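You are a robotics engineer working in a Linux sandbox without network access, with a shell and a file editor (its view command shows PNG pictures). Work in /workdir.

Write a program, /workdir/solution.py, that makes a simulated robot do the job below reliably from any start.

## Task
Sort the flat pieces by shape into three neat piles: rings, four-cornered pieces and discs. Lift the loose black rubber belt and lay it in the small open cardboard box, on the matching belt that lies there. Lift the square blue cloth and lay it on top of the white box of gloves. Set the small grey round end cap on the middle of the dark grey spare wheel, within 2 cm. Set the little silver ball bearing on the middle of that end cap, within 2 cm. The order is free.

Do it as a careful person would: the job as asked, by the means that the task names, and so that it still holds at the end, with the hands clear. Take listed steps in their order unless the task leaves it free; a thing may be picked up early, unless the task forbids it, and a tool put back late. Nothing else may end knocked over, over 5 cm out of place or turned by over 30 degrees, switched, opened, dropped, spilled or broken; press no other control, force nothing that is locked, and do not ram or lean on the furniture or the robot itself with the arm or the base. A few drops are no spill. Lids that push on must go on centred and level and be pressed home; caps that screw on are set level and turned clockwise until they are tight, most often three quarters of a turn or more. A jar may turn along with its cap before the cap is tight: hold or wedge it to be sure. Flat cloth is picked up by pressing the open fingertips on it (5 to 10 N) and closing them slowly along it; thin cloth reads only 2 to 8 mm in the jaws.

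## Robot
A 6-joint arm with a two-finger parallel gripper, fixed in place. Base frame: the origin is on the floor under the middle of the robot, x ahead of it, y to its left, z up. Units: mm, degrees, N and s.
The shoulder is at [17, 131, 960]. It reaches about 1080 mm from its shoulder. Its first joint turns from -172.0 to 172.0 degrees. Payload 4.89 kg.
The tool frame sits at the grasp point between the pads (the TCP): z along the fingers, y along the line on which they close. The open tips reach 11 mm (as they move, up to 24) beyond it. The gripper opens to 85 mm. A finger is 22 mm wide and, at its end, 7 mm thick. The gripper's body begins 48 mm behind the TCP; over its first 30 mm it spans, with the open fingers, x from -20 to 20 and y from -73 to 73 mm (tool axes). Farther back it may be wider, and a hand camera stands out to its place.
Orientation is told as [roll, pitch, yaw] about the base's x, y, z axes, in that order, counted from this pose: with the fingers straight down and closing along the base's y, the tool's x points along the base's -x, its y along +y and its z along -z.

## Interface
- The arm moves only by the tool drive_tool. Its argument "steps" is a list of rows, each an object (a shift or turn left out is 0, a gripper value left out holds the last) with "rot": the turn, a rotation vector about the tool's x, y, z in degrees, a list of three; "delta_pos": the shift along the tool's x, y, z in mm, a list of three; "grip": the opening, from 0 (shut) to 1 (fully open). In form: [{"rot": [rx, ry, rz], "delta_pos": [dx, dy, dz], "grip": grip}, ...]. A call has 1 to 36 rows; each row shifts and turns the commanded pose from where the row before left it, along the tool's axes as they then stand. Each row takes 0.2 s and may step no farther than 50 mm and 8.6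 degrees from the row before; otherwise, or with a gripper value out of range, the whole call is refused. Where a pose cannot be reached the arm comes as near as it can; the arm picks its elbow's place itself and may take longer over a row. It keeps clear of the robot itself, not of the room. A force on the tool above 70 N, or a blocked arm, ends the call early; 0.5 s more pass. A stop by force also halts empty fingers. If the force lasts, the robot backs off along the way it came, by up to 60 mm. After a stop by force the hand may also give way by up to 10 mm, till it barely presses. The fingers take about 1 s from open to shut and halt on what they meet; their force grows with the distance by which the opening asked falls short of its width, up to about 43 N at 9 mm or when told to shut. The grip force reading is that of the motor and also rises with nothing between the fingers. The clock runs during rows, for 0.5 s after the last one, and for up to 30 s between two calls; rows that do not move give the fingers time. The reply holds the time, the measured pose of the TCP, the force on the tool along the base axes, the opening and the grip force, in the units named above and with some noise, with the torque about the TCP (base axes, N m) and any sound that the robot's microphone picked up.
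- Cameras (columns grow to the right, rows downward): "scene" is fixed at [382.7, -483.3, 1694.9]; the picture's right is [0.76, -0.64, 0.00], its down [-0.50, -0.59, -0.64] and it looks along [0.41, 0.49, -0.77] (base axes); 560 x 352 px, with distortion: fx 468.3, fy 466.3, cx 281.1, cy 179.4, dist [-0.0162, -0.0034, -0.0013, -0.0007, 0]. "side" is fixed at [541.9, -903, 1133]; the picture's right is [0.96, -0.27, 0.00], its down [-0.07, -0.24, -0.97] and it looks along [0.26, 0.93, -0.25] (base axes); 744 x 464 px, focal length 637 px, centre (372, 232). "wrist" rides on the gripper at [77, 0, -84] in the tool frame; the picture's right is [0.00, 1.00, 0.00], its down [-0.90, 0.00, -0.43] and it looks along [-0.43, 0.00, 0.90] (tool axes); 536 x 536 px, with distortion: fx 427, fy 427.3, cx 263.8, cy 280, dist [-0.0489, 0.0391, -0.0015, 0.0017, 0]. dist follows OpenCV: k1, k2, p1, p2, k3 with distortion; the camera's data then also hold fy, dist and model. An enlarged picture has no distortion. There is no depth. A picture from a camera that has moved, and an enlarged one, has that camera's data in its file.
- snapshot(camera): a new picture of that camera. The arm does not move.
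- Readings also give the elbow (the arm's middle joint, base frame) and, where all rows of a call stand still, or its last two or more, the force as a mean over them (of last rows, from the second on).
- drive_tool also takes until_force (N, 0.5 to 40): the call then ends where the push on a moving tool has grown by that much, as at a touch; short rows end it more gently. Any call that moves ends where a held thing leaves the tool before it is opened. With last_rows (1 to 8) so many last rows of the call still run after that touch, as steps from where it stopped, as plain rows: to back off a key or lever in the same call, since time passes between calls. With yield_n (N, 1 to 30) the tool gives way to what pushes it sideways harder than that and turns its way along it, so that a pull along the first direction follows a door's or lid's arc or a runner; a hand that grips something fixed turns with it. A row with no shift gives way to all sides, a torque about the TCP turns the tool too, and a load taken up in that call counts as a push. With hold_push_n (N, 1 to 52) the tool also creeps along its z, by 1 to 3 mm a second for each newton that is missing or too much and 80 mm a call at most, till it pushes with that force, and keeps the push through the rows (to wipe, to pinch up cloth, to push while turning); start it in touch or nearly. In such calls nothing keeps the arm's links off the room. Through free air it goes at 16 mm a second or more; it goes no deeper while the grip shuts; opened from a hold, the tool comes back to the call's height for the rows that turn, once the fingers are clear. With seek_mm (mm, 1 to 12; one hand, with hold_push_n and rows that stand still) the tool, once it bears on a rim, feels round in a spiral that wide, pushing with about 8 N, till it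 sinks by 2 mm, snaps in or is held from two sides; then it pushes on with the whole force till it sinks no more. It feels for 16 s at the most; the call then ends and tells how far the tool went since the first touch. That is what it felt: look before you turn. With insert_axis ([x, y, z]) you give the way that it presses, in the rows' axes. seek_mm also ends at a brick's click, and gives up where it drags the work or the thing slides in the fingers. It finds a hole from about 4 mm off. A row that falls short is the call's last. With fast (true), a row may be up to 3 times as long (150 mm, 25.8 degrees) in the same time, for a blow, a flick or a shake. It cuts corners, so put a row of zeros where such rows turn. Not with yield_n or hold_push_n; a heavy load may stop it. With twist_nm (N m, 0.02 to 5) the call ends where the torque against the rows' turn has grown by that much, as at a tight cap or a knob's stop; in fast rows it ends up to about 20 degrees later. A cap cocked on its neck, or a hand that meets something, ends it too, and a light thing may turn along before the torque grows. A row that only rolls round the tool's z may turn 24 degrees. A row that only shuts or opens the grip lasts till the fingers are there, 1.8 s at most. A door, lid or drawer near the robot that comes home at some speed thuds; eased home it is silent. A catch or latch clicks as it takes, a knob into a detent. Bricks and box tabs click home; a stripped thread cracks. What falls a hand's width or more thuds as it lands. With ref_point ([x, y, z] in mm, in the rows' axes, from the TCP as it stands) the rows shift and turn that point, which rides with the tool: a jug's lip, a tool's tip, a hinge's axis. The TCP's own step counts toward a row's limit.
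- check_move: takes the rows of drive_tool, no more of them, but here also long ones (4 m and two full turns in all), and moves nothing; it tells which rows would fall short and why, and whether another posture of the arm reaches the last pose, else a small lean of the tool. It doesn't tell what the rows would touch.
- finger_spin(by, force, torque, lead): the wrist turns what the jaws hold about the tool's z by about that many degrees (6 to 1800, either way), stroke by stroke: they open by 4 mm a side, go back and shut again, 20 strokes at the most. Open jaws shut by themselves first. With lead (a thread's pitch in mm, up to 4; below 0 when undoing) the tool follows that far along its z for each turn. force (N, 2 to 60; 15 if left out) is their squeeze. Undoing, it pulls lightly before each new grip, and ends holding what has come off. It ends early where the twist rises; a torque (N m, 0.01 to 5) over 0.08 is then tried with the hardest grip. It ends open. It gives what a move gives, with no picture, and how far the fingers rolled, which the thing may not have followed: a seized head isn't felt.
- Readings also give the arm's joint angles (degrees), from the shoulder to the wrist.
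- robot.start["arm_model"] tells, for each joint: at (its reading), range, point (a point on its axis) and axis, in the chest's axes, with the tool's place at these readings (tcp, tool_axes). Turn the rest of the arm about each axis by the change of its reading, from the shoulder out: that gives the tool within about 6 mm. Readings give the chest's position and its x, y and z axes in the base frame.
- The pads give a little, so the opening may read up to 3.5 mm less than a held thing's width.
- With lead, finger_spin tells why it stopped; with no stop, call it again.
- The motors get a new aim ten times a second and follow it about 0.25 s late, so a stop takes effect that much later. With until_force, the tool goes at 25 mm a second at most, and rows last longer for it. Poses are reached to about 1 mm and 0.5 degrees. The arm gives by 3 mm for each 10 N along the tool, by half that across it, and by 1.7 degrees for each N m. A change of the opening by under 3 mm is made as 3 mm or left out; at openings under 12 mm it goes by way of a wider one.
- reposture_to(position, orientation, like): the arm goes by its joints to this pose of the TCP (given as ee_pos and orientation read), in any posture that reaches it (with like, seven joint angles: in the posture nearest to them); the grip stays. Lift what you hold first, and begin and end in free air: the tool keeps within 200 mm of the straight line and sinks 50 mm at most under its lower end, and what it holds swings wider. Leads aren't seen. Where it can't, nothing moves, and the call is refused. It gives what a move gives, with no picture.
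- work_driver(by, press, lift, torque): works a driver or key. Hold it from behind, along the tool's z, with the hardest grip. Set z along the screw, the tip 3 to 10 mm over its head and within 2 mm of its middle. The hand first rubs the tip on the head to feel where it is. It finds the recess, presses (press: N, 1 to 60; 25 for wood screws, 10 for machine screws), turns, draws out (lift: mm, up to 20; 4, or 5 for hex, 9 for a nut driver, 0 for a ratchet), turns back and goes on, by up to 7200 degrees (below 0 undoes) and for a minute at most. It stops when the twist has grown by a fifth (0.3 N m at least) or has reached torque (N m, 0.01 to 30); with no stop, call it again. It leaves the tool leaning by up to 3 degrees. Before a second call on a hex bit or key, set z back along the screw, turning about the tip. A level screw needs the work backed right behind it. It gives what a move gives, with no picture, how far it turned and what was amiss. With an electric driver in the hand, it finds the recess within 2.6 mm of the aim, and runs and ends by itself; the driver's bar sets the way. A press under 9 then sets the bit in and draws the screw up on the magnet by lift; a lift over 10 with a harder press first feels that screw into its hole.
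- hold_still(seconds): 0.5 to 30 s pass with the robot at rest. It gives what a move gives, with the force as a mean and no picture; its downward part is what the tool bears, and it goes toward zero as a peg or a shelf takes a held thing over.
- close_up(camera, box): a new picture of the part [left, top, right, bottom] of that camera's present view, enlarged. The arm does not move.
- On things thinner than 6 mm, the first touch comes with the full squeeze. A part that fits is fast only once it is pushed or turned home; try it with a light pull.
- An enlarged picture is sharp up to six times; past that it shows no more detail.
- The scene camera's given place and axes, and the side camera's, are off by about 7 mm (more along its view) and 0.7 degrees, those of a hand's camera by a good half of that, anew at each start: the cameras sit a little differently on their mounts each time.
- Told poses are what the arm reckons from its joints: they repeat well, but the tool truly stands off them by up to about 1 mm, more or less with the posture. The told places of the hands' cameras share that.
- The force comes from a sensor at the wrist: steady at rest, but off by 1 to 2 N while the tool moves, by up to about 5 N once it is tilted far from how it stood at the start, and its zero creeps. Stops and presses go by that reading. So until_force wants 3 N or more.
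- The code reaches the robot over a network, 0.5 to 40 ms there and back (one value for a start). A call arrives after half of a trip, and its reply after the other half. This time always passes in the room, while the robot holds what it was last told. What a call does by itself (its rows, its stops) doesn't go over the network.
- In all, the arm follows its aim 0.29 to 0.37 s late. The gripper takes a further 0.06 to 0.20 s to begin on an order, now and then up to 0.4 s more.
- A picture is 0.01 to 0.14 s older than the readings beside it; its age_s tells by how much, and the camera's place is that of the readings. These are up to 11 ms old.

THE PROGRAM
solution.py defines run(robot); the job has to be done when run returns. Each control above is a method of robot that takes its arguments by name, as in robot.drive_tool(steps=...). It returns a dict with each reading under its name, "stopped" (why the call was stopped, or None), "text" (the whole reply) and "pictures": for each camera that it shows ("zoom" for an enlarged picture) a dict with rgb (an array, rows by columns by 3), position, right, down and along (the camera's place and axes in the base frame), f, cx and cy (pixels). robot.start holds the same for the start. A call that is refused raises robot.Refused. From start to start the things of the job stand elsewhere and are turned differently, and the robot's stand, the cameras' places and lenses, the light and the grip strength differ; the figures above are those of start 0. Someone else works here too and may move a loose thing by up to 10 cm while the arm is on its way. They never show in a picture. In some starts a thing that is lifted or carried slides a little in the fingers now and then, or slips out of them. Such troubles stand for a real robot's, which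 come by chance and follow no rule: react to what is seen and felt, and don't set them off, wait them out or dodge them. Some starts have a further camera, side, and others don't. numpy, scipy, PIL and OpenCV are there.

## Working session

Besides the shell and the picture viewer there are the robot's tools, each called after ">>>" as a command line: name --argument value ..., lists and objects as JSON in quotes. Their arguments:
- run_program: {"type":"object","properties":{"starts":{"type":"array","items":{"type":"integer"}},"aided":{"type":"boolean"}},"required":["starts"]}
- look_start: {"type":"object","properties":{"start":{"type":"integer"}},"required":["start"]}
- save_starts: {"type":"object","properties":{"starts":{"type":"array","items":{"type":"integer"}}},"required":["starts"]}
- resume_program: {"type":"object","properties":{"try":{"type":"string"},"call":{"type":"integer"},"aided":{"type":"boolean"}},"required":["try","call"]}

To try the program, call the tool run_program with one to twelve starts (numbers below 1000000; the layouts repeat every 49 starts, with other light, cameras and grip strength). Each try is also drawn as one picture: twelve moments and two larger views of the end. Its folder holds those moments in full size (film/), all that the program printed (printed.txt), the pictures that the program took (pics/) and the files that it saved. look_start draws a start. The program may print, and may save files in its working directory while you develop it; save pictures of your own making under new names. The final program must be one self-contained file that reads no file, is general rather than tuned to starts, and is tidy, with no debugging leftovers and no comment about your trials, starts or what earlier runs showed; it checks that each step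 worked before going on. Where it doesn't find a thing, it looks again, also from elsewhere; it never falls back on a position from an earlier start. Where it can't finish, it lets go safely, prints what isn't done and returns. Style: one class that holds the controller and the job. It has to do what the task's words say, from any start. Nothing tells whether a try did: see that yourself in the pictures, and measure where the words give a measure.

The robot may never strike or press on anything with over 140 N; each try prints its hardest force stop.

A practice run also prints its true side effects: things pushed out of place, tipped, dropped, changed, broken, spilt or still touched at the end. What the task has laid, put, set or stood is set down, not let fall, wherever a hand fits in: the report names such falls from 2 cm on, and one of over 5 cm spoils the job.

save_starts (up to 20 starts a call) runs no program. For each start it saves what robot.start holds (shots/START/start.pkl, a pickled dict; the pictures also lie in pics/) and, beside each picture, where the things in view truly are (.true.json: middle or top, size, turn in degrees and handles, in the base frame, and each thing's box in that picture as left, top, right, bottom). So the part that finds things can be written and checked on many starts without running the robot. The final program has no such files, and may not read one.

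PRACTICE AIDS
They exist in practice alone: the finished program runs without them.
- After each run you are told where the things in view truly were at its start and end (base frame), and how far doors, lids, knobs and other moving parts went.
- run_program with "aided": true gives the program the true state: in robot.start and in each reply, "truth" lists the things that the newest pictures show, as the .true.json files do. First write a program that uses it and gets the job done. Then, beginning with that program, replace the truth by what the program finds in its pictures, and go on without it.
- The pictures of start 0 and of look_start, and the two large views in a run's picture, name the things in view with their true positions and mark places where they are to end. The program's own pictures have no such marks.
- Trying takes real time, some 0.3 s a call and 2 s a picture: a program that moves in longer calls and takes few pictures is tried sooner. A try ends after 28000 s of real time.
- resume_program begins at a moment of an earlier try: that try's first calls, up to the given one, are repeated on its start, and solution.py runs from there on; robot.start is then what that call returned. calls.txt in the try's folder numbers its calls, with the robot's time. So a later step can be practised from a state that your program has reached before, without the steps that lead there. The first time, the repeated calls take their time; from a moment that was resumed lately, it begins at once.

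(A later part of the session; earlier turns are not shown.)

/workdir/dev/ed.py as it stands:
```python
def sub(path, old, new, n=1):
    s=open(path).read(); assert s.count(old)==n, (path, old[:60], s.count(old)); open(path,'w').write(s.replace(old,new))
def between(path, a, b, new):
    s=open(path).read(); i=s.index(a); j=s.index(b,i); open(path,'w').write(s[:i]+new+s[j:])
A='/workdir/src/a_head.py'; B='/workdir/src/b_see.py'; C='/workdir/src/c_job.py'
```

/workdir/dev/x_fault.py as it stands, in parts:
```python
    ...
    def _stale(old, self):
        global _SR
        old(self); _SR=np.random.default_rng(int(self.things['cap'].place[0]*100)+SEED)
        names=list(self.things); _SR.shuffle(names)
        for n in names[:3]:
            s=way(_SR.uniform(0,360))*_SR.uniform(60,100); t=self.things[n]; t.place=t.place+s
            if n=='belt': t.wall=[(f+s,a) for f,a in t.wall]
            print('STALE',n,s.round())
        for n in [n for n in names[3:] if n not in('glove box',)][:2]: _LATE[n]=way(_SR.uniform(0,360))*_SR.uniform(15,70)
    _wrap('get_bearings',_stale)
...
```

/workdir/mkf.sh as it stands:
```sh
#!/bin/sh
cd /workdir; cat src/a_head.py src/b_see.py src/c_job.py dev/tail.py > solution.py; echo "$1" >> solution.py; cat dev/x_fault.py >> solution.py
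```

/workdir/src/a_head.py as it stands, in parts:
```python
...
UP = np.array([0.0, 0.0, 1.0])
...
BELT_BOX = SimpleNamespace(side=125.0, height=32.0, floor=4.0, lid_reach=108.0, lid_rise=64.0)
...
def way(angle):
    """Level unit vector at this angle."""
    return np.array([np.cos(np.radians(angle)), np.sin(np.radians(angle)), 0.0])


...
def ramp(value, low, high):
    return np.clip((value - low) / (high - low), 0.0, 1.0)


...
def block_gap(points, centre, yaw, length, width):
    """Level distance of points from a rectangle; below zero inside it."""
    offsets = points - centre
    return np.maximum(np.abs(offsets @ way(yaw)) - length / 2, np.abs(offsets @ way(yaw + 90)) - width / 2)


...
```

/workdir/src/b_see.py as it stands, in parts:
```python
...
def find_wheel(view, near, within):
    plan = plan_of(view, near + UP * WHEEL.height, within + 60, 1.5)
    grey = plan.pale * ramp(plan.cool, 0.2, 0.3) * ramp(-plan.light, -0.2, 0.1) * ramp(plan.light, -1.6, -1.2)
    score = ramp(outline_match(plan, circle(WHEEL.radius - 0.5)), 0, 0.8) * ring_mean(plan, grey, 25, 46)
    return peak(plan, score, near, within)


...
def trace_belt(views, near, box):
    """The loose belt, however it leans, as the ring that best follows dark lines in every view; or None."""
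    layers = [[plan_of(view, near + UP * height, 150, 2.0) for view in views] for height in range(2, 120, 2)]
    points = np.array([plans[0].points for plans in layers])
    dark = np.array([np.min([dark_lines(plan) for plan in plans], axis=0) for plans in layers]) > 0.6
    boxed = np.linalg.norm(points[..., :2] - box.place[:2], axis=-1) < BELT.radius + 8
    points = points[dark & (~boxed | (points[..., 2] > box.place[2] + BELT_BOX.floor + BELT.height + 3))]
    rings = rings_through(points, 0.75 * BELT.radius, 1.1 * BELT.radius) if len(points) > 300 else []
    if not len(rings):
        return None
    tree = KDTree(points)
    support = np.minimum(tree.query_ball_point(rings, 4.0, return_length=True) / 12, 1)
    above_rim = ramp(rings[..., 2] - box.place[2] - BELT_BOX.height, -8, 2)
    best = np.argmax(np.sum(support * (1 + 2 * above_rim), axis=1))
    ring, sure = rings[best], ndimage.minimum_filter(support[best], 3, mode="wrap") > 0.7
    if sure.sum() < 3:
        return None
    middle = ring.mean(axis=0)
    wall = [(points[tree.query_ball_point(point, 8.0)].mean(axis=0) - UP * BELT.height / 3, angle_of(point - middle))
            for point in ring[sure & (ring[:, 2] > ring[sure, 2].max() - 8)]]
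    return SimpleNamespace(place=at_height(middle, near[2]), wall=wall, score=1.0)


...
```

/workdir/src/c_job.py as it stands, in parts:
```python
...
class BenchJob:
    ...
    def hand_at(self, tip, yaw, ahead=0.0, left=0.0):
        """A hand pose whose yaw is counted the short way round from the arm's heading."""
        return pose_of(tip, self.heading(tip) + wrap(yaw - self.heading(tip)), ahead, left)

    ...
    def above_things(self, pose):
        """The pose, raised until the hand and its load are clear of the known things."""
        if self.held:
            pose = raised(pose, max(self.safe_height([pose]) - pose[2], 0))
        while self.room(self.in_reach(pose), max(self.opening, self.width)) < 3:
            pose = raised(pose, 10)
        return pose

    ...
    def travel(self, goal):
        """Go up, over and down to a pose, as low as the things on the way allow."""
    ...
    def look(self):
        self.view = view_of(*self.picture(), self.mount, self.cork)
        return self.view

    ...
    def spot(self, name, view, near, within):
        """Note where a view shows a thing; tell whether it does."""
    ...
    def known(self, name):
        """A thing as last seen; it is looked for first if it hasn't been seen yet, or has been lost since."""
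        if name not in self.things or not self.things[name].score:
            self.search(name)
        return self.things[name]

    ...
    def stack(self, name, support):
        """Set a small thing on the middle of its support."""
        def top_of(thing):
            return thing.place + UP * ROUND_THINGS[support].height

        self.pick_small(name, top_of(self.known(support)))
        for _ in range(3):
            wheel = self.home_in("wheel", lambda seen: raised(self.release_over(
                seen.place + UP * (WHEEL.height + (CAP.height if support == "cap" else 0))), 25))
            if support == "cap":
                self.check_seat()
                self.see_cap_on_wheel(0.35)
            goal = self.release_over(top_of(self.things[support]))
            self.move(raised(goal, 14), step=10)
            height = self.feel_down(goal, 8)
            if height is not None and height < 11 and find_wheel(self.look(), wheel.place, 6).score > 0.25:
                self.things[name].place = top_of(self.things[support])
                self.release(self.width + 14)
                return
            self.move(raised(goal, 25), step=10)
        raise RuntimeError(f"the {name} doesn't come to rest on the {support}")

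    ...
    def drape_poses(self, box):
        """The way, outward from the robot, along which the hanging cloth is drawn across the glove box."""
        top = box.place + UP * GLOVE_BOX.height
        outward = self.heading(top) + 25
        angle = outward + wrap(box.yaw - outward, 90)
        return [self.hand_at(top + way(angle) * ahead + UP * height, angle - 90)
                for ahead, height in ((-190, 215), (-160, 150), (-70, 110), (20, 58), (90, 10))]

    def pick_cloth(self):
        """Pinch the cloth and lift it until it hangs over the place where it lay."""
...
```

View /workdir/v/m1.png

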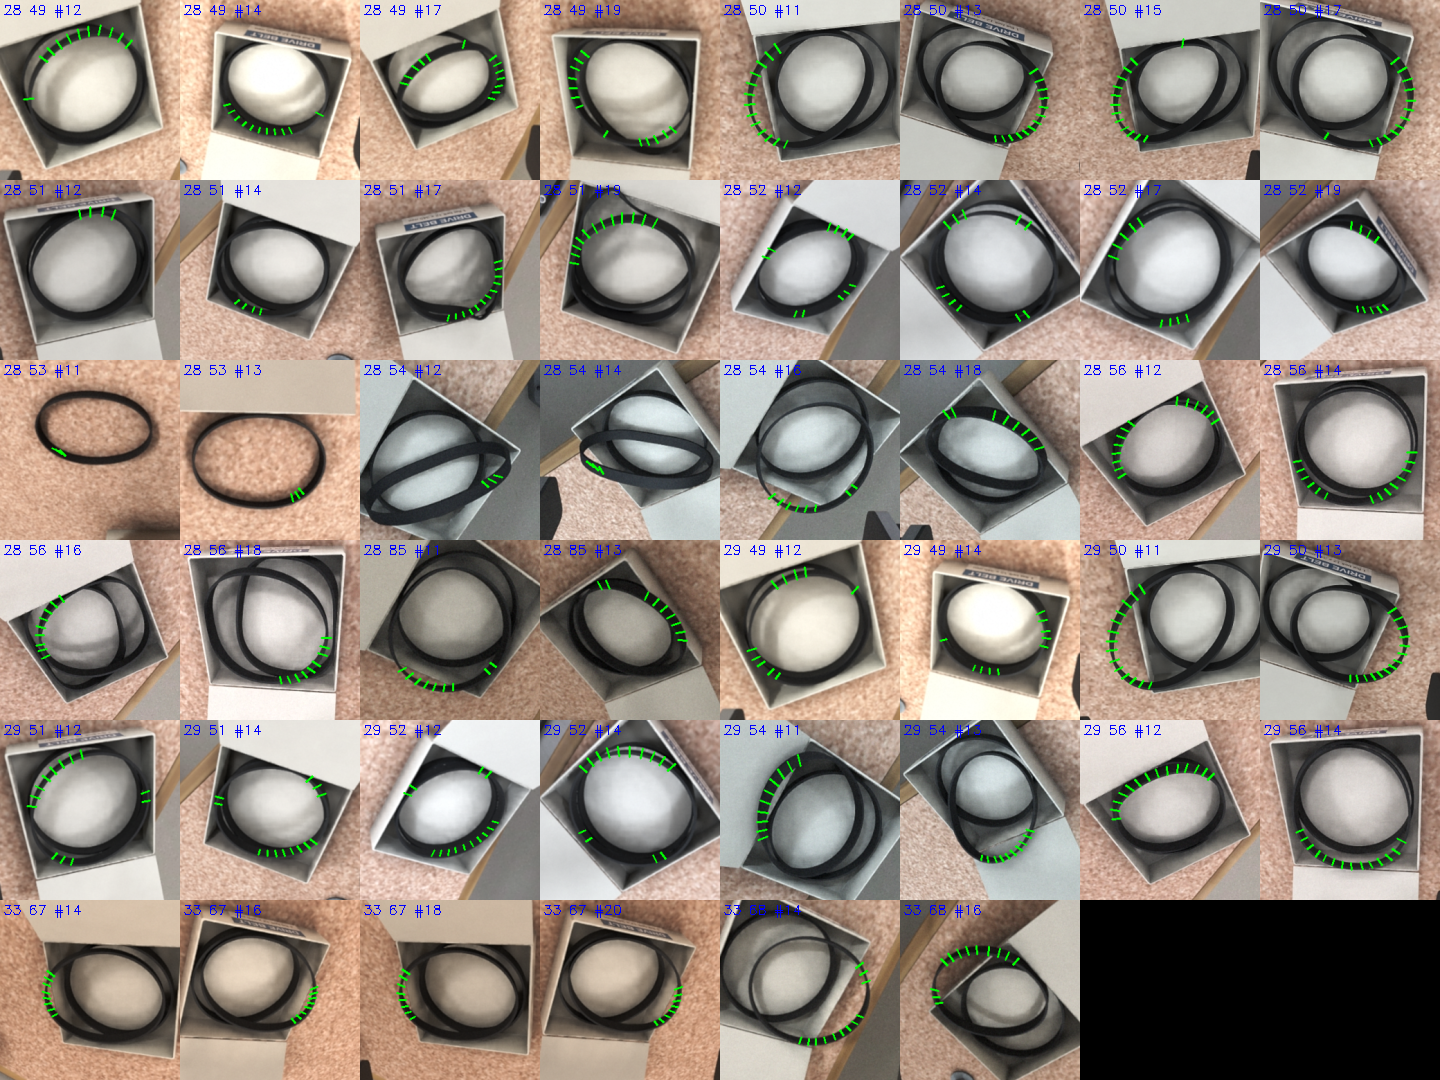

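```bash
cd /workdir; cat > /tmp/e.py <<'EOF'
exec(open('/workdir/dev/ed.py').read())
sub(B,'''    above_rim = ramp(rings[..., 2] - box.place[2] - BELT_BOX.height, -8, 2)
    best = np.argmax(np.sum(support * (1 + 2 * above_rim), axis=1))
''','''    inside = block_gap(rings, box.place, box.yaw, BELT_BOX.side, BELT_BOX.side) < 0
    near_other_belt = inside * ramp(box.place[2] + BELT_BOX.height - rings[..., 2], -2, 8)
    best = np.argmax(np.sum(support * (3 - 2 * near_other_belt), axis=1))
''')
sub(C,'find_wheel(self.look(), wheel.place, 6).score > 0.25','find_wheel(self.look(), wheel.place, 6).score > 0.35')
EOF
python /tmp/e.py; python dev/t_ring.py | awk '{printf "%s %s %s %s | ", $1,$6,$7,$8}'
sed -i "s/for n in \[n for n in names\[3:\] if n not in('glove box',)\]\[:2\]: _LATE\[n\]=way(_SR.uniform(0,360))\*_SR.uniform(15,70)/for n,(a,b) in LATE.items(): _LATE[n]=way(_SR.uniform(0,360))*_SR.uniform(a,b)/" dev/x_fault.py
./mkf.sh "SEED=1; WHICH=[]; STALE=1; LATE={'wheel':(15,65),'belt box':(12,35)}"
```

```text
028_start49 11 797.0 800.0 | 028_start49 13 797.0 803.0 | 028_start50 13 811.0 818.0 | 028_start50 13 804.0 816.0 | 028_start51 4 800.0 803.0 | 028_start51 12 807.0 815.0 | 028_start52 11 799.0 801.0 | 028_start52 9 798.0 805.0 | 028_start53 22 781.0 783.0 | 028_start54 3 850.0 854.0 | 028_start54 8 821.0 828.0 | 028_start56 14 797.0 802.0 | 028_start56 9 802.0 806.0 | 028_start85 9 803.0 814.0 | 029_start49 10 796.0 798.0 | 029_start50 14 813.0 821.0 | 029_start51 13 799.0 802.0 | 029_start52 14 799.0 800.0 | 029_start54 10 817.0 824.0 | 029_start56 14 804.0 812.0 | 033_start67 8 811.0 816.0 | 033_start67 8 812.0 819.0 | 033_start68 12 812.0 821.0 | 
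```

>>> run_program --starts '[67,69,70,71,72,73]' --aided true

```text
start 67: the program ran to its end; ended at 286 s after 175 calls; force stops 0; side effects: none; picture: runs/034_start67/film.png
truly, at the start (base frame, mm): roll end cap middle [840.0, 157.0, 788.0], turned 125.0 degrees; spare wheel middle [948.0, 189.0, 791.0], turned -56.0 degrees; ball bearing middle [749.0, 102.0, 783.0], turned -125.0 degrees; new belt middle [925.0, 400.0, 786.0]; belt box middle [858.0, 595.0, 796.0], turned -150.0 degrees; microfibre cloth middle [732.0, -202.0, 783.0], its own corners [[612.0, -90.0, 783.0], [618.0, -314.0, 784.0], [845.0, -309.0, 783.0], [838.0, -85.0, 784.0]], 100% lying open; box of nitrile gloves middle [1003.0, -182.0, 813.0], turned -67.0 degrees
truly, at the end (base frame, mm): roll end cap middle [947.0, 189.0, 811.0], turned 103.0 degrees; spare wheel middle [948.0, 189.0, 791.0], turned -56.0 degrees; ball bearing middle [948.0, 189.0, 822.0], turned -128.0 degrees; new belt middle [855.0, 592.0, 804.0]; belt box middle [858.0, 594.0, 796.0], turned -150.0 degrees; microfibre cloth middle [999.0, -176.0, 849.0], its own corners [[1015.0, -149.0, 849.0], [904.0, -153.0, 797.0], [893.0, -201.0, 842.0], [1039.0, -195.0, 850.0]], 49% lying open; box of nitrile gloves middle [1003.0, -182.0, 813.0], turned -67.0 degrees; drill clutch ring middle [1052.0, -356.0, 978.0], turned to 60.0 degrees (shut 0.0, open 120.0); yellow direction slider middle [1009.0, -376.0, 951.0], slid to 0.0 (shut -5.0, open 5.0); drill chuck middle [1081.0, -343.0, 978.0], turned to 0.0 degrees (shut 0.0, open 360.0); brown cordless drill middle [986.0, -387.0, 916.0], turned 25.0 degrees; drill trigger middle [1023.0, -370.0, 934.0], slid to -0.0 (shut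 0.0, open 8.0); sole plate screw middle [1112.0, -6.0, 828.0], turned -90.0 degrees; brown-band battery middle [1005.0, -378.0, 811.0], turned 25.0 degrees; sole plate screw middle [1170.0, 3.0, 852.0], turned -90.0 degrees; black pen torch middle [1186.0, -200.0, 791.0], turned -90.0 degrees
truly, parts that move: belt box lid turns from 0 (shut) to 150 (open) degrees: 150 at the start, 150 to 150 on the way, 150 at the end; worn bristle barrel turns from 0 (shut) to 360 (open) degrees: -0 at the start, -0 to -0 on the way, -0 at the end; new bristle barrel turns from 0 (shut) to 360 (open) degrees: 0 at the start, 0 to 0 on the way, 0 at the end; white height cam turns from 0 (shut) to 180 (open) degrees: 0 at the start, 0 to 0 on the way, 0 at the end; west vacuum wheel turns from 0 (shut) to 360 (open) degrees: -0 at the start, -0 to -0 on the way, -0 at the end; east vacuum wheel turns from 0 (shut) to 360 (open) degrees: 0 at the start, 0 to 0 on the way, 0 at the end; drill clutch ring turns from 0 (shut) to 120 (open) degrees: 60 at the start, 60 to 60 on the way, 60 at the end; drill chuck turns from 0 (shut) to 360 (open) degrees: 0 at the start, 0 to 0 on the way, 0 at the end
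STALE glove box [33. 81.  0.]
STALE belt box [ 67. -66.   0.]
STALE cloth [ 71. -65.   0.]
85s LATE belt box [-19. -21.   0.]
92s box_belt: RuntimeError("the belt doesn't go down into the box")
175s LATE wheel [ 57. -13.   0.]
under 0.01
under 0.76
under 0.72
All four steps are done and checked.
286s 39 pictures

start 69: the program ran to its end; ended at 313 s after 187 calls; force stops 0; side effects: none; picture: runs/034_start69/film.png
truly, at the start (base frame, mm): roll end cap middle [582.0, 81.0, 788.0], turned -153.0 degrees; spare wheel middle [758.0, 189.0, 791.0], turned 65.0 degrees; ball bearing middle [740.0, 47.0, 783.0], turned -91.0 degrees; new belt middle [825.0, 450.0, 786.0]; belt box middle [577.0, 702.0, 796.0], turned -152.0 degrees; microfibre cloth middle [632.0, -152.0, 783.0], its own corners [[512.0, -40.0, 783.0], [519.0, -264.0, 784.0], [745.0, -259.0, 783.0], [738.0, -35.0, 784.0]], 100% lying open; box of nitrile gloves middle [866.0, -111.0, 813.0], turned 56.0 degrees
truly, at the end (base frame, mm): roll end cap middle [756.0, 188.0, 811.0], turned -165.0 degrees; spare wheel middle [758.0, 189.0, 791.0], turned 65.0 degrees; ball bearing middle [757.0, 188.0, 822.0], turned -76.0 degrees; new belt middle [579.0, 701.0, 804.0]; belt box middle [577.0, 702.0, 796.0], turned -152.0 degrees; microfibre cloth middle [863.0, -111.0, 855.0], its own corners [[858.0, -92.0, 849.0], [756.0, -179.0, 845.0], [789.0, -189.0, 849.0], [906.0, -94.0, 849.0]], 52% lying open; box of nitrile gloves middle [866.0, -111.0, 813.0], turned 56.0 degrees; drill clutch ring middle [952.0, -306.0, 978.0], turned to 60.0 degrees (shut 0.0, open 120.0); drill chuck middle [981.0, -292.0, 978.0], turned to 0.0 degrees (shut 0.0, open 360.0);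 yellow direction slider middle [909.0, -326.0, 951.0], slid to 0.0 (shut -5.0, open 5.0); drill trigger middle [923.0, -319.0, 934.0], slid to -0.0 (shut 0.0, open 8.0); brown cordless drill middle [886.0, -336.0, 916.0], turned 25.0 degrees; brown-band battery middle [905.0, -327.0, 811.0], turned 25.0 degrees; black pen torch middle [1086.0, -150.0, 791.0], turned -90.0 degrees
truly, parts that move: yellow direction slider slides from -5 (shut) to 5 (open) mm: 0 at the start, 0 to 0 on the way, 0 at the end; drill trigger slides from 0 (shut) to 8 (open) mm: -0 at the start, -0 to -0 on the way, -0 at the end; drill clutch ring turns from 0 (shut) to 120 (open) degrees: 60 at the start, 60 to 60 on the way, 60 at the end; belt box lid turns from 0 (shut) to 150 (open) degrees: 150 at the start, 150 to 150 on the way, 150 at the end; worn bristle barrel turns from 0 (shut) to 360 (open) degrees: -0 at the start, -0 to -0 on the way, -0 at the end; white height cam turns from 0 (shut) to 180 (open) degrees: 0 at the start, 0 to 0 on the way, 0 at the end; new bristle barrel turns from 0 (shut) to 360 (open) degrees: 0 at the start, 0 to 0 on the way, 0 at the end; west vacuum wheel turns from 0 (shut) to 360 (open) degrees: -0 at the start, -0 to -0 on the way, -0 at the end
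STALE belt [-82.   6.   0.]
STALE bearing [-62. -26.   0.]
STALE cap [ 11. -95.   0.]
88s LATE belt box [ 7. 25.  0.]
94s box_belt: RuntimeError("the belt doesn't go down into the box")
170s search cap
188s LATE wheel [-31. -14.   0.]
under 0.02
197s search wheel
under 0.73
218s search bearing
under 0.76
All four steps are done and checked.
313s 43 pictures

start 70: the program ran to its end; ended at 282 s after 181 calls; force stops 0; side effects: none; picture: runs/034_start70/film.png
truly, at the start (base frame, mm): roll end cap middle [659.0, 292.0, 788.0], turned -55.0 degrees; spare wheel middle [643.0, 127.0, 791.0], turned 94.0 degrees; ball bearing middle [604.0, 30.0, 783.0], turned -61.0 degrees; new belt middle [875.0, 400.0, 786.0]; belt box middle [696.0, 595.0, 796.0], turned -108.0 degrees; microfibre cloth middle [682.0, -202.0, 783.0], its own corners [[562.0, -90.0, 783.0], [568.0, -314.0, 784.0], [795.0, -309.0, 783.0], [788.0, -85.0, 784.0]], 100% lying open; box of nitrile gloves middle [897.0, -160.0, 813.0], turned -103.0 degrees
truly, at the end (base frame, mm): roll end cap middle [641.0, 126.0, 811.0], turned -78.0 degrees; spare wheel middle [643.0, 127.0, 791.0], turned 94.0 degrees; ball bearing middle [642.0, 127.0, 822.0], turned -79.0 degrees; new belt middle [699.0, 591.0, 804.0]; belt box middle [697.0, 594.0, 796.0], turned -108.0 degrees; microfibre cloth middle [898.0, -156.0, 849.0], its own corners [[926.0, -148.0, 849.0], [840.0, -51.0, 804.0], [787.0, -174.0, 823.0], [919.0, -181.0, 848.0]], 60% lying open; box of nitrile gloves middle [897.0, -160.0, 813.0], turned -103.0 degrees; drill clutch ring middle [1002.0, -356.0, 978.0], turned to 60.0 degrees (shut 0.0, open 120.0); yellow direction slider middle [959.0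, -376.0, 951.0], slid to 0.0 (shut -5.0, open 5.0); drill chuck middle [1031.0, -343.0, 978.0], turned to 0.0 degrees (shut 0.0, open 360.0); brown cordless drill middle [936.0, -387.0, 916.0], turned 25.0 degrees; drill trigger middle [973.0, -370.0, 934.0], slid to -0.0 (shut 0.0, open 8.0); brown-band battery middle [955.0, -378.0, 811.0], turned 25.0 degrees; black pen torch middle [1136.0, -200.0, 791.0], turned -90.0 degrees
truly, parts that move: belt box lid turns from 0 (shut) to 150 (open) degrees: 150 at the start, 149.9 to 150 on the way, 150 at the end; worn bristle barrel turns from 0 (shut) to 360 (open) degrees: -0 at the start, -0 to -0 on the way, -0 at the end; white height cam turns from 0 (shut) to 180 (open) degrees: 0 at the start, 0 to 0 on the way, 0 at the end; west vacuum wheel turns from 0 (shut) to 360 (open) degrees: -0 at the start, -0 to -0 on the way, -0 at the end; new bristle barrel turns from 0 (shut) to 360 (open) degrees: 0 at the start, 0 to 0 on the way, 0 at the end; drill trigger slides from 0 (shut) to 8 (open) mm: -0 at the start, -0 to -0 on the way, -0 at the end; drill clutch ring turns from 0 (shut) to 120 (open) degrees: 60 at the start, 60 to 60 on the way, 60 at the end; drill chuck turns from 0 (shut) to 360 (open) degrees: 0 at the start, 0 to 0 on the way, 0 at the end
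STALE bearing [ 75. -11.   0.]
STALE belt box [-2. 83.  0.]
STALE belt [-63.  61.   0.]
88s LATE belt box [-11. -14.   0.]
95s box_belt: RuntimeError("the belt doesn't go down into the box")
174s LATE wheel [-55.  -8.   0.]
under 0.02
182s search wheel
under 0.76
under 0.75
All four steps are done and checked.
282s 41 pictures

start 71: the program ran to its end; ended at 297 s after 181 calls; force stops 0; side effects: none; picture: runs/034_start71/film.png
truly, at the start (base frame, mm): roll end cap middle [633.0, 119.0, 788.0], turned -16.0 degrees; spare wheel middle [772.0, 269.0, 791.0], turned -45.0 degrees; ball bearing middle [691.0, -65.0, 783.0], turned 164.0 degrees; new belt middle [825.0, 400.0, 786.0]; belt box middle [552.0, 270.0, 796.0], turned 13.0 degrees; microfibre cloth middle [632.0, -202.0, 783.0], its own corners [[512.0, -90.0, 783.0], [519.0, -314.0, 784.0], [745.0, -309.0, 783.0], [738.0, -85.0, 784.0]], 100% lying open; box of nitrile gloves middle [831.0, -77.0, 813.0], turned -91.0 degrees; boxed belt middle [552.0, 270.0, 790.0]
truly, at the end (base frame, mm): roll end cap middle [771.0, 268.0, 811.0], turned 21.0 degrees; spare wheel middle [772.0, 269.0, 791.0], turned -45.0 degrees; ball bearing middle [772.0, 268.0, 822.0], turned 177.0 degrees; new belt middle [553.0, 266.0, 804.0]; belt box middle [551.0, 271.0, 796.0], turned 13.0 degrees; microfibre cloth middle [825.0, -78.0, 850.0], its own corners [[853.0, -46.0, 849.0], [737.0, -34.0, 801.0], [739.0, -72.0, 809.0], [851.0, -112.0, 849.0]], 51% lying open; box of nitrile gloves middle [831.0, -77.0, 813.0], turned -91.0 degrees; drill clutch ring middle [952.0, -356.0, 978.0], turned to 60.0 degrees (shut 0.0, open 120.0); drill chuck middle [981.0, -342.0, 978.0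], turned to 0.0 degrees (shut 0.0, open 360.0); sole plate screw middle [1012.0, -6.0, 828.0], turned -90.0 degrees; drill trigger middle [923.0, -369.0, 934.0], slid to -0.0 (shut 0.0, open 8.0); brown cordless drill middle [886.0, -386.0, 916.0], turned 25.0 degrees; sole plate screw middle [1070.0, 3.0, 852.0], turned -90.0 degrees; worn bristle barrel middle [1036.0, 141.0, 820.0], turned to -0.0 degrees (shut 0.0, open 360.0); brown-band battery middle [905.0, -377.0, 811.0], turned 25.0 degrees
truly, parts that move: drill trigger slides from 0 (shut) to 8 (open) mm: -0 at the start, -0 to -0 on the way, -0 at the end; drill clutch ring turns from 0 (shut) to 120 (open) degrees: 60 at the start, 60 to 60 on the way, 60 at the end; yellow direction slider slides from -5 (shut) to 5 (open) mm: 0 at the start, 0 to 0 on the way, 0 at the end; belt box lid turns from 0 (shut) to 150 (open) degrees: 150 at the start, 150 to 150 on the way, 150 at the end; worn bristle barrel turns from 0 (shut) to 360 (open) degrees: -0 at the start, -0 to -0 on the way, -0 at the end; white height cam turns from 0 (shut) to 180 (open) degrees: 0 at the start, 0 to 0 on the way, 0 at the end; west vacuum wheel turns from 0 (shut) to 360 (open) degrees: -0 at the start, -0 to -0 on the way, -0 at the end; new bristle barrel turns from 0 (shut) to 360 (open) degrees: 0 at the start, 0 to 0 on the way, 0 at the end
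STALE cap [73. 47.  0.]
STALE cloth [-85.  10.   0.]
STALE belt [ 49. -37.   0.]
90s LATE belt box [-24. -11.   0.]
97s box_belt: RuntimeError("the belt doesn't go down into the box")
185s LATE wheel [-60.   8.   0.]
under 0.01
194s search wheel
under 0.78
under 0.76
All four steps are done and checked.
297s 41 pictures

start 72: the program ran to its end; ended at 352 s after 205 calls; force stops 0; side effects: none; picture: runs/034_start72/film.png
truly, at the start (base frame, mm): roll end cap middle [691.0, 272.0, 788.0], turned -65.0 degrees; spare wheel middle [660.0, 100.0, 791.0], turned 125.0 degrees; ball bearing middle [794.0, 247.0, 783.0], turned 114.0 degrees; new belt middle [875.0, 400.0, 786.0]; belt box middle [674.0, 554.0, 796.0], turned -7.0 degrees; microfibre cloth middle [682.0, -202.0, 783.0], its own corners [[562.0, -90.0, 783.0], [569.0, -314.0, 784.0], [795.0, -309.0, 783.0], [788.0, -85.0, 784.0]], 100% lying open; box of nitrile gloves middle [918.0, -160.0, 813.0], turned 7.0 degrees
truly, at the end (base frame, mm): roll end cap middle [658.0, 100.0, 811.0], turned -81.0 degrees; spare wheel middle [660.0, 100.0, 791.0], turned 125.0 degrees; ball bearing middle [659.0, 100.0, 822.0], turned 110.0 degrees; new belt middle [668.0, 554.0, 804.0]; belt box middle [674.0, 554.0, 796.0], turned -7.0 degrees; microfibre cloth middle [934.0, -156.0, 857.0], its own corners [[889.0, -70.0, 808.0], [802.0, -180.0, 855.0], [948.0, -138.0, 849.0], [1021.0, -202.0, 875.0]], 48% lying open; box of nitrile gloves middle [918.0, -160.0, 813.0], turned 7.0 degrees; drill clutch ring middle [1002.0, -356.0, 978.0], turned to 60.0 degrees (shut 0.0, open 120.0); drill chuck middle [1031.0, -342.0, 978.0], turned to 0.0 degrees (shut 0.0, open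 360.0); yellow direction slider middle [959.0, -376.0, 951.0], slid to 0.0 (shut -5.0, open 5.0); drill trigger middle [973.0, -369.0, 934.0], slid to -0.0 (shut 0.0, open 8.0); brown cordless drill middle [936.0, -386.0, 916.0], turned 25.0 degrees; brown-band battery middle [955.0, -377.0, 811.0], turned 25.0 degrees; black pen torch middle [1136.0, -200.0, 791.0], turned -90.0 degrees
truly, parts that move: worn bristle barrel turns from 0 (shut) to 360 (open) degrees: -0 at the start, -0 to -0 on the way, -0 at the end; belt box lid turns from 0 (shut) to 150 (open) degrees: 150 at the start, 150 to 150 on the way, 150 at the end; white height cam turns from 0 (shut) to 180 (open) degrees: 0 at the start, 0 to 0 on the way, 0 at the end; west vacuum wheel turns from 0 (shut) to 360 (open) degrees: -0 at the start, -0 to -0 on the way, -0 at the end; new bristle barrel turns from 0 (shut) to 360 (open) degrees: 0 at the start, 0 to 0 on the way, 0 at the end; drill trigger slides from 0 (shut) to 8 (open) mm: -0 at the start, -0 to -0 on the way, -0 at the end; drill clutch ring turns from 0 (shut) to 120 (open) degrees: 60 at the start, 60 to 60 on the way, 60 at the end; drill chuck turns from 0 (shut) to 360 (open) degrees: 0 at the start, 0 to 0 on the way, 0 at the end
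STALE wheel [-14. -62.   0.]
STALE glove box [ 78. -18.   0.]
STALE cloth [ 90. -10.   0.]
85s LATE belt box [ 5. 22.  0.]
102s check_belt: RuntimeError("the belt isn't in the box")
166s search wheel
174s LATE wheel [ 25. -58.   0.]
under 0.02
under 0.71
under 0.75
254s search glove box
271s lay_cloth: RuntimeError("the glove box isn't where it was")
284s search glove box
All four steps are done and checked.
352s 47 pictures

start 73: the program ran to its end; ended at 275 s after 175 calls; force stops 0; side effects: none; picture: runs/034_start73/film.png
truly, at the start (base frame, mm): roll end cap middle [786.0, 27.0, 788.0], turned -118.0 degrees; spare wheel middle [904.0, 73.0, 791.0], turned 11.0 degrees; ball bearing middle [704.0, 79.0, 783.0], turned -153.0 degrees; new belt middle [875.0, 400.0, 786.0]; belt box middle [726.0, 349.0, 796.0], turned -125.0 degrees; microfibre cloth middle [682.0, -202.0, 783.0], its own corners [[562.0, -90.0, 783.0], [568.0, -314.0, 784.0], [795.0, -309.0, 783.0], [788.0, -85.0, 784.0]], 100% lying open; box of nitrile gloves middle [917.0, -119.0, 813.0], turned 171.0 degrees; boxed belt middle [726.0, 349.0, 790.0]
truly, at the end (base frame, mm): roll end cap middle [903.0, 73.0, 811.0], turned -85.0 degrees; spare wheel middle [904.0, 73.0, 791.0], turned 11.0 degrees; ball bearing middle [902.0, 73.0, 822.0], turned -152.0 degrees; new belt middle [723.0, 353.0, 804.0]; belt box middle [726.0, 350.0, 796.0], turned -124.0 degrees; microfibre cloth middle [912.0, -117.0, 855.0], its own corners [[938.0, -106.0, 849.0], [806.0, -39.0, 850.0], [805.0, -89.0, 848.0], [933.0, -155.0, 849.0]], 56% lying open; box of nitrile gloves middle [917.0, -119.0, 813.0], turned 171.0 degrees; drill clutch ring middle [1002.0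, -356.0, 978.0], turned to 60.0 degrees (shut 0.0, open 120.0); drill chuck middle [1031.0, -343.0, 978.0], turned to 0.0 degrees (shut 0.0, open 360.0); drill trigger middle [973.0, -370.0, 934.0], slid to -0.0 (shut 0.0, open 8.0); brown cordless drill middle [936.0, -387.0, 916.0], turned 25.0 degrees; sole plate screw middle [1062.0, -6.0, 828.0], turned -90.0 degrees; sole plate screw middle [1120.0, 3.0, 852.0], turned -90.0 degrees; brown-band battery middle [955.0, -378.0, 811.0], turned 25.0 degrees; black pen torch middle [1136.0, -200.0, 791.0], turned -90.0 degrees; worn bristle barrel middle [1086.0, 141.0, 820.0], turned to -0.0 degrees (shut 0.0, open 360.0)
truly, parts that move: belt box lid turns from 0 (shut) to 150 (open) degrees: 150 at the start, 150 to 150 on the way, 150 at the end; worn bristle barrel turns from 0 (shut) to 360 (open) degrees: -0 at the start, -0 to -0 on the way, -0 at the end; white height cam turns from 0 (shut) to 180 (open) degrees: 0 at the start, 0 to 0 on the way, 0 at the end; west vacuum wheel turns from 0 (shut) to 360 (open) degrees: -0 at the start, -0 to -0 on the way, -0 at the end; new bristle barrel turns from 0 (shut) to 360 (open) degrees: 0 at the start, 0 to 0 on the way, 0 at the end; drill trigger slides from 0 (shut) to 8 (open) mm: -0 at the start, -0 to -0 on the way, -0 at the end; east vacuum wheel turns from 0 (shut) to 360 (open) degrees: 0 at the start, 0 to 0 on the way, 0 at the end; drill clutch ring turns from 0 (shut) to 120 (open) degrees: 60 at the start, 60 to 60 on the way, 60 at the end
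STALE cloth [-61.  46.   0.]
STALE belt [-10. -61.   0.]
STALE belt box [60. -6.  0.]
86s LATE belt box [ 1. 33.  0.]
93s box_belt: RuntimeError("the belt doesn't go down into the box")
168s LATE wheel [-11. -47.   0.]
under 0.02
under 0.73
under 0.76
All four steps are done and checked.
275s 39 pictures
```

```bash
cd /workdir; cat > /tmp/e.py <<'EOF'
exec(open('/workdir/dev/ed.py').read())
between(C,'    def lay_cloth(self):','        path = self.drape_poses(box)','''    def look_past_cloth(self):
        """Find the glove box beside the hanging cloth, stepping aside while the cloth hides it."""
        place = self.things["glove box"].place
        heading = self.heading(place)
        for step, turn in ((0, 0), (100, 180), (90, 90), (90, -90), (70, 0)):
            tip = place - way(heading) * 220 + way(heading + turn) * step + UP * 330
            self.travel(self.above_things(self.hand_at(tip, heading - 90, 0, 12)))
            if self.spot("glove box", self.look(), place, 130):
                return self.things["glove box"]
        self.things["glove box"].score = 0.0
        raise RuntimeError("the glove box isn't where it was")

    def lay_cloth(self):
        self.known("glove box")
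        self.pick_cloth()
        box = self.look_past_cloth()
''')
EOF
python /tmp/e.py; python - <<'EOF'
p='/workdir/dev/x_fault.py'; s=open(p).read()
s=s.replace("for n in names[:3]:\n            s=way(_SR.uniform(0,360))*_SR.uniform(60,100)","for n in (names[:3] if STALE==1 else STALE):\n            s=way(_SR.uniform(0,360))*_SR.uniform(85,100)")
open(p,'w').write(s)
EOF
./mkf.sh "SEED=1; WHICH=[]; STALE=['glove box']; LATE={}; ONLY='cloth'"
```

```text
(no output)
```

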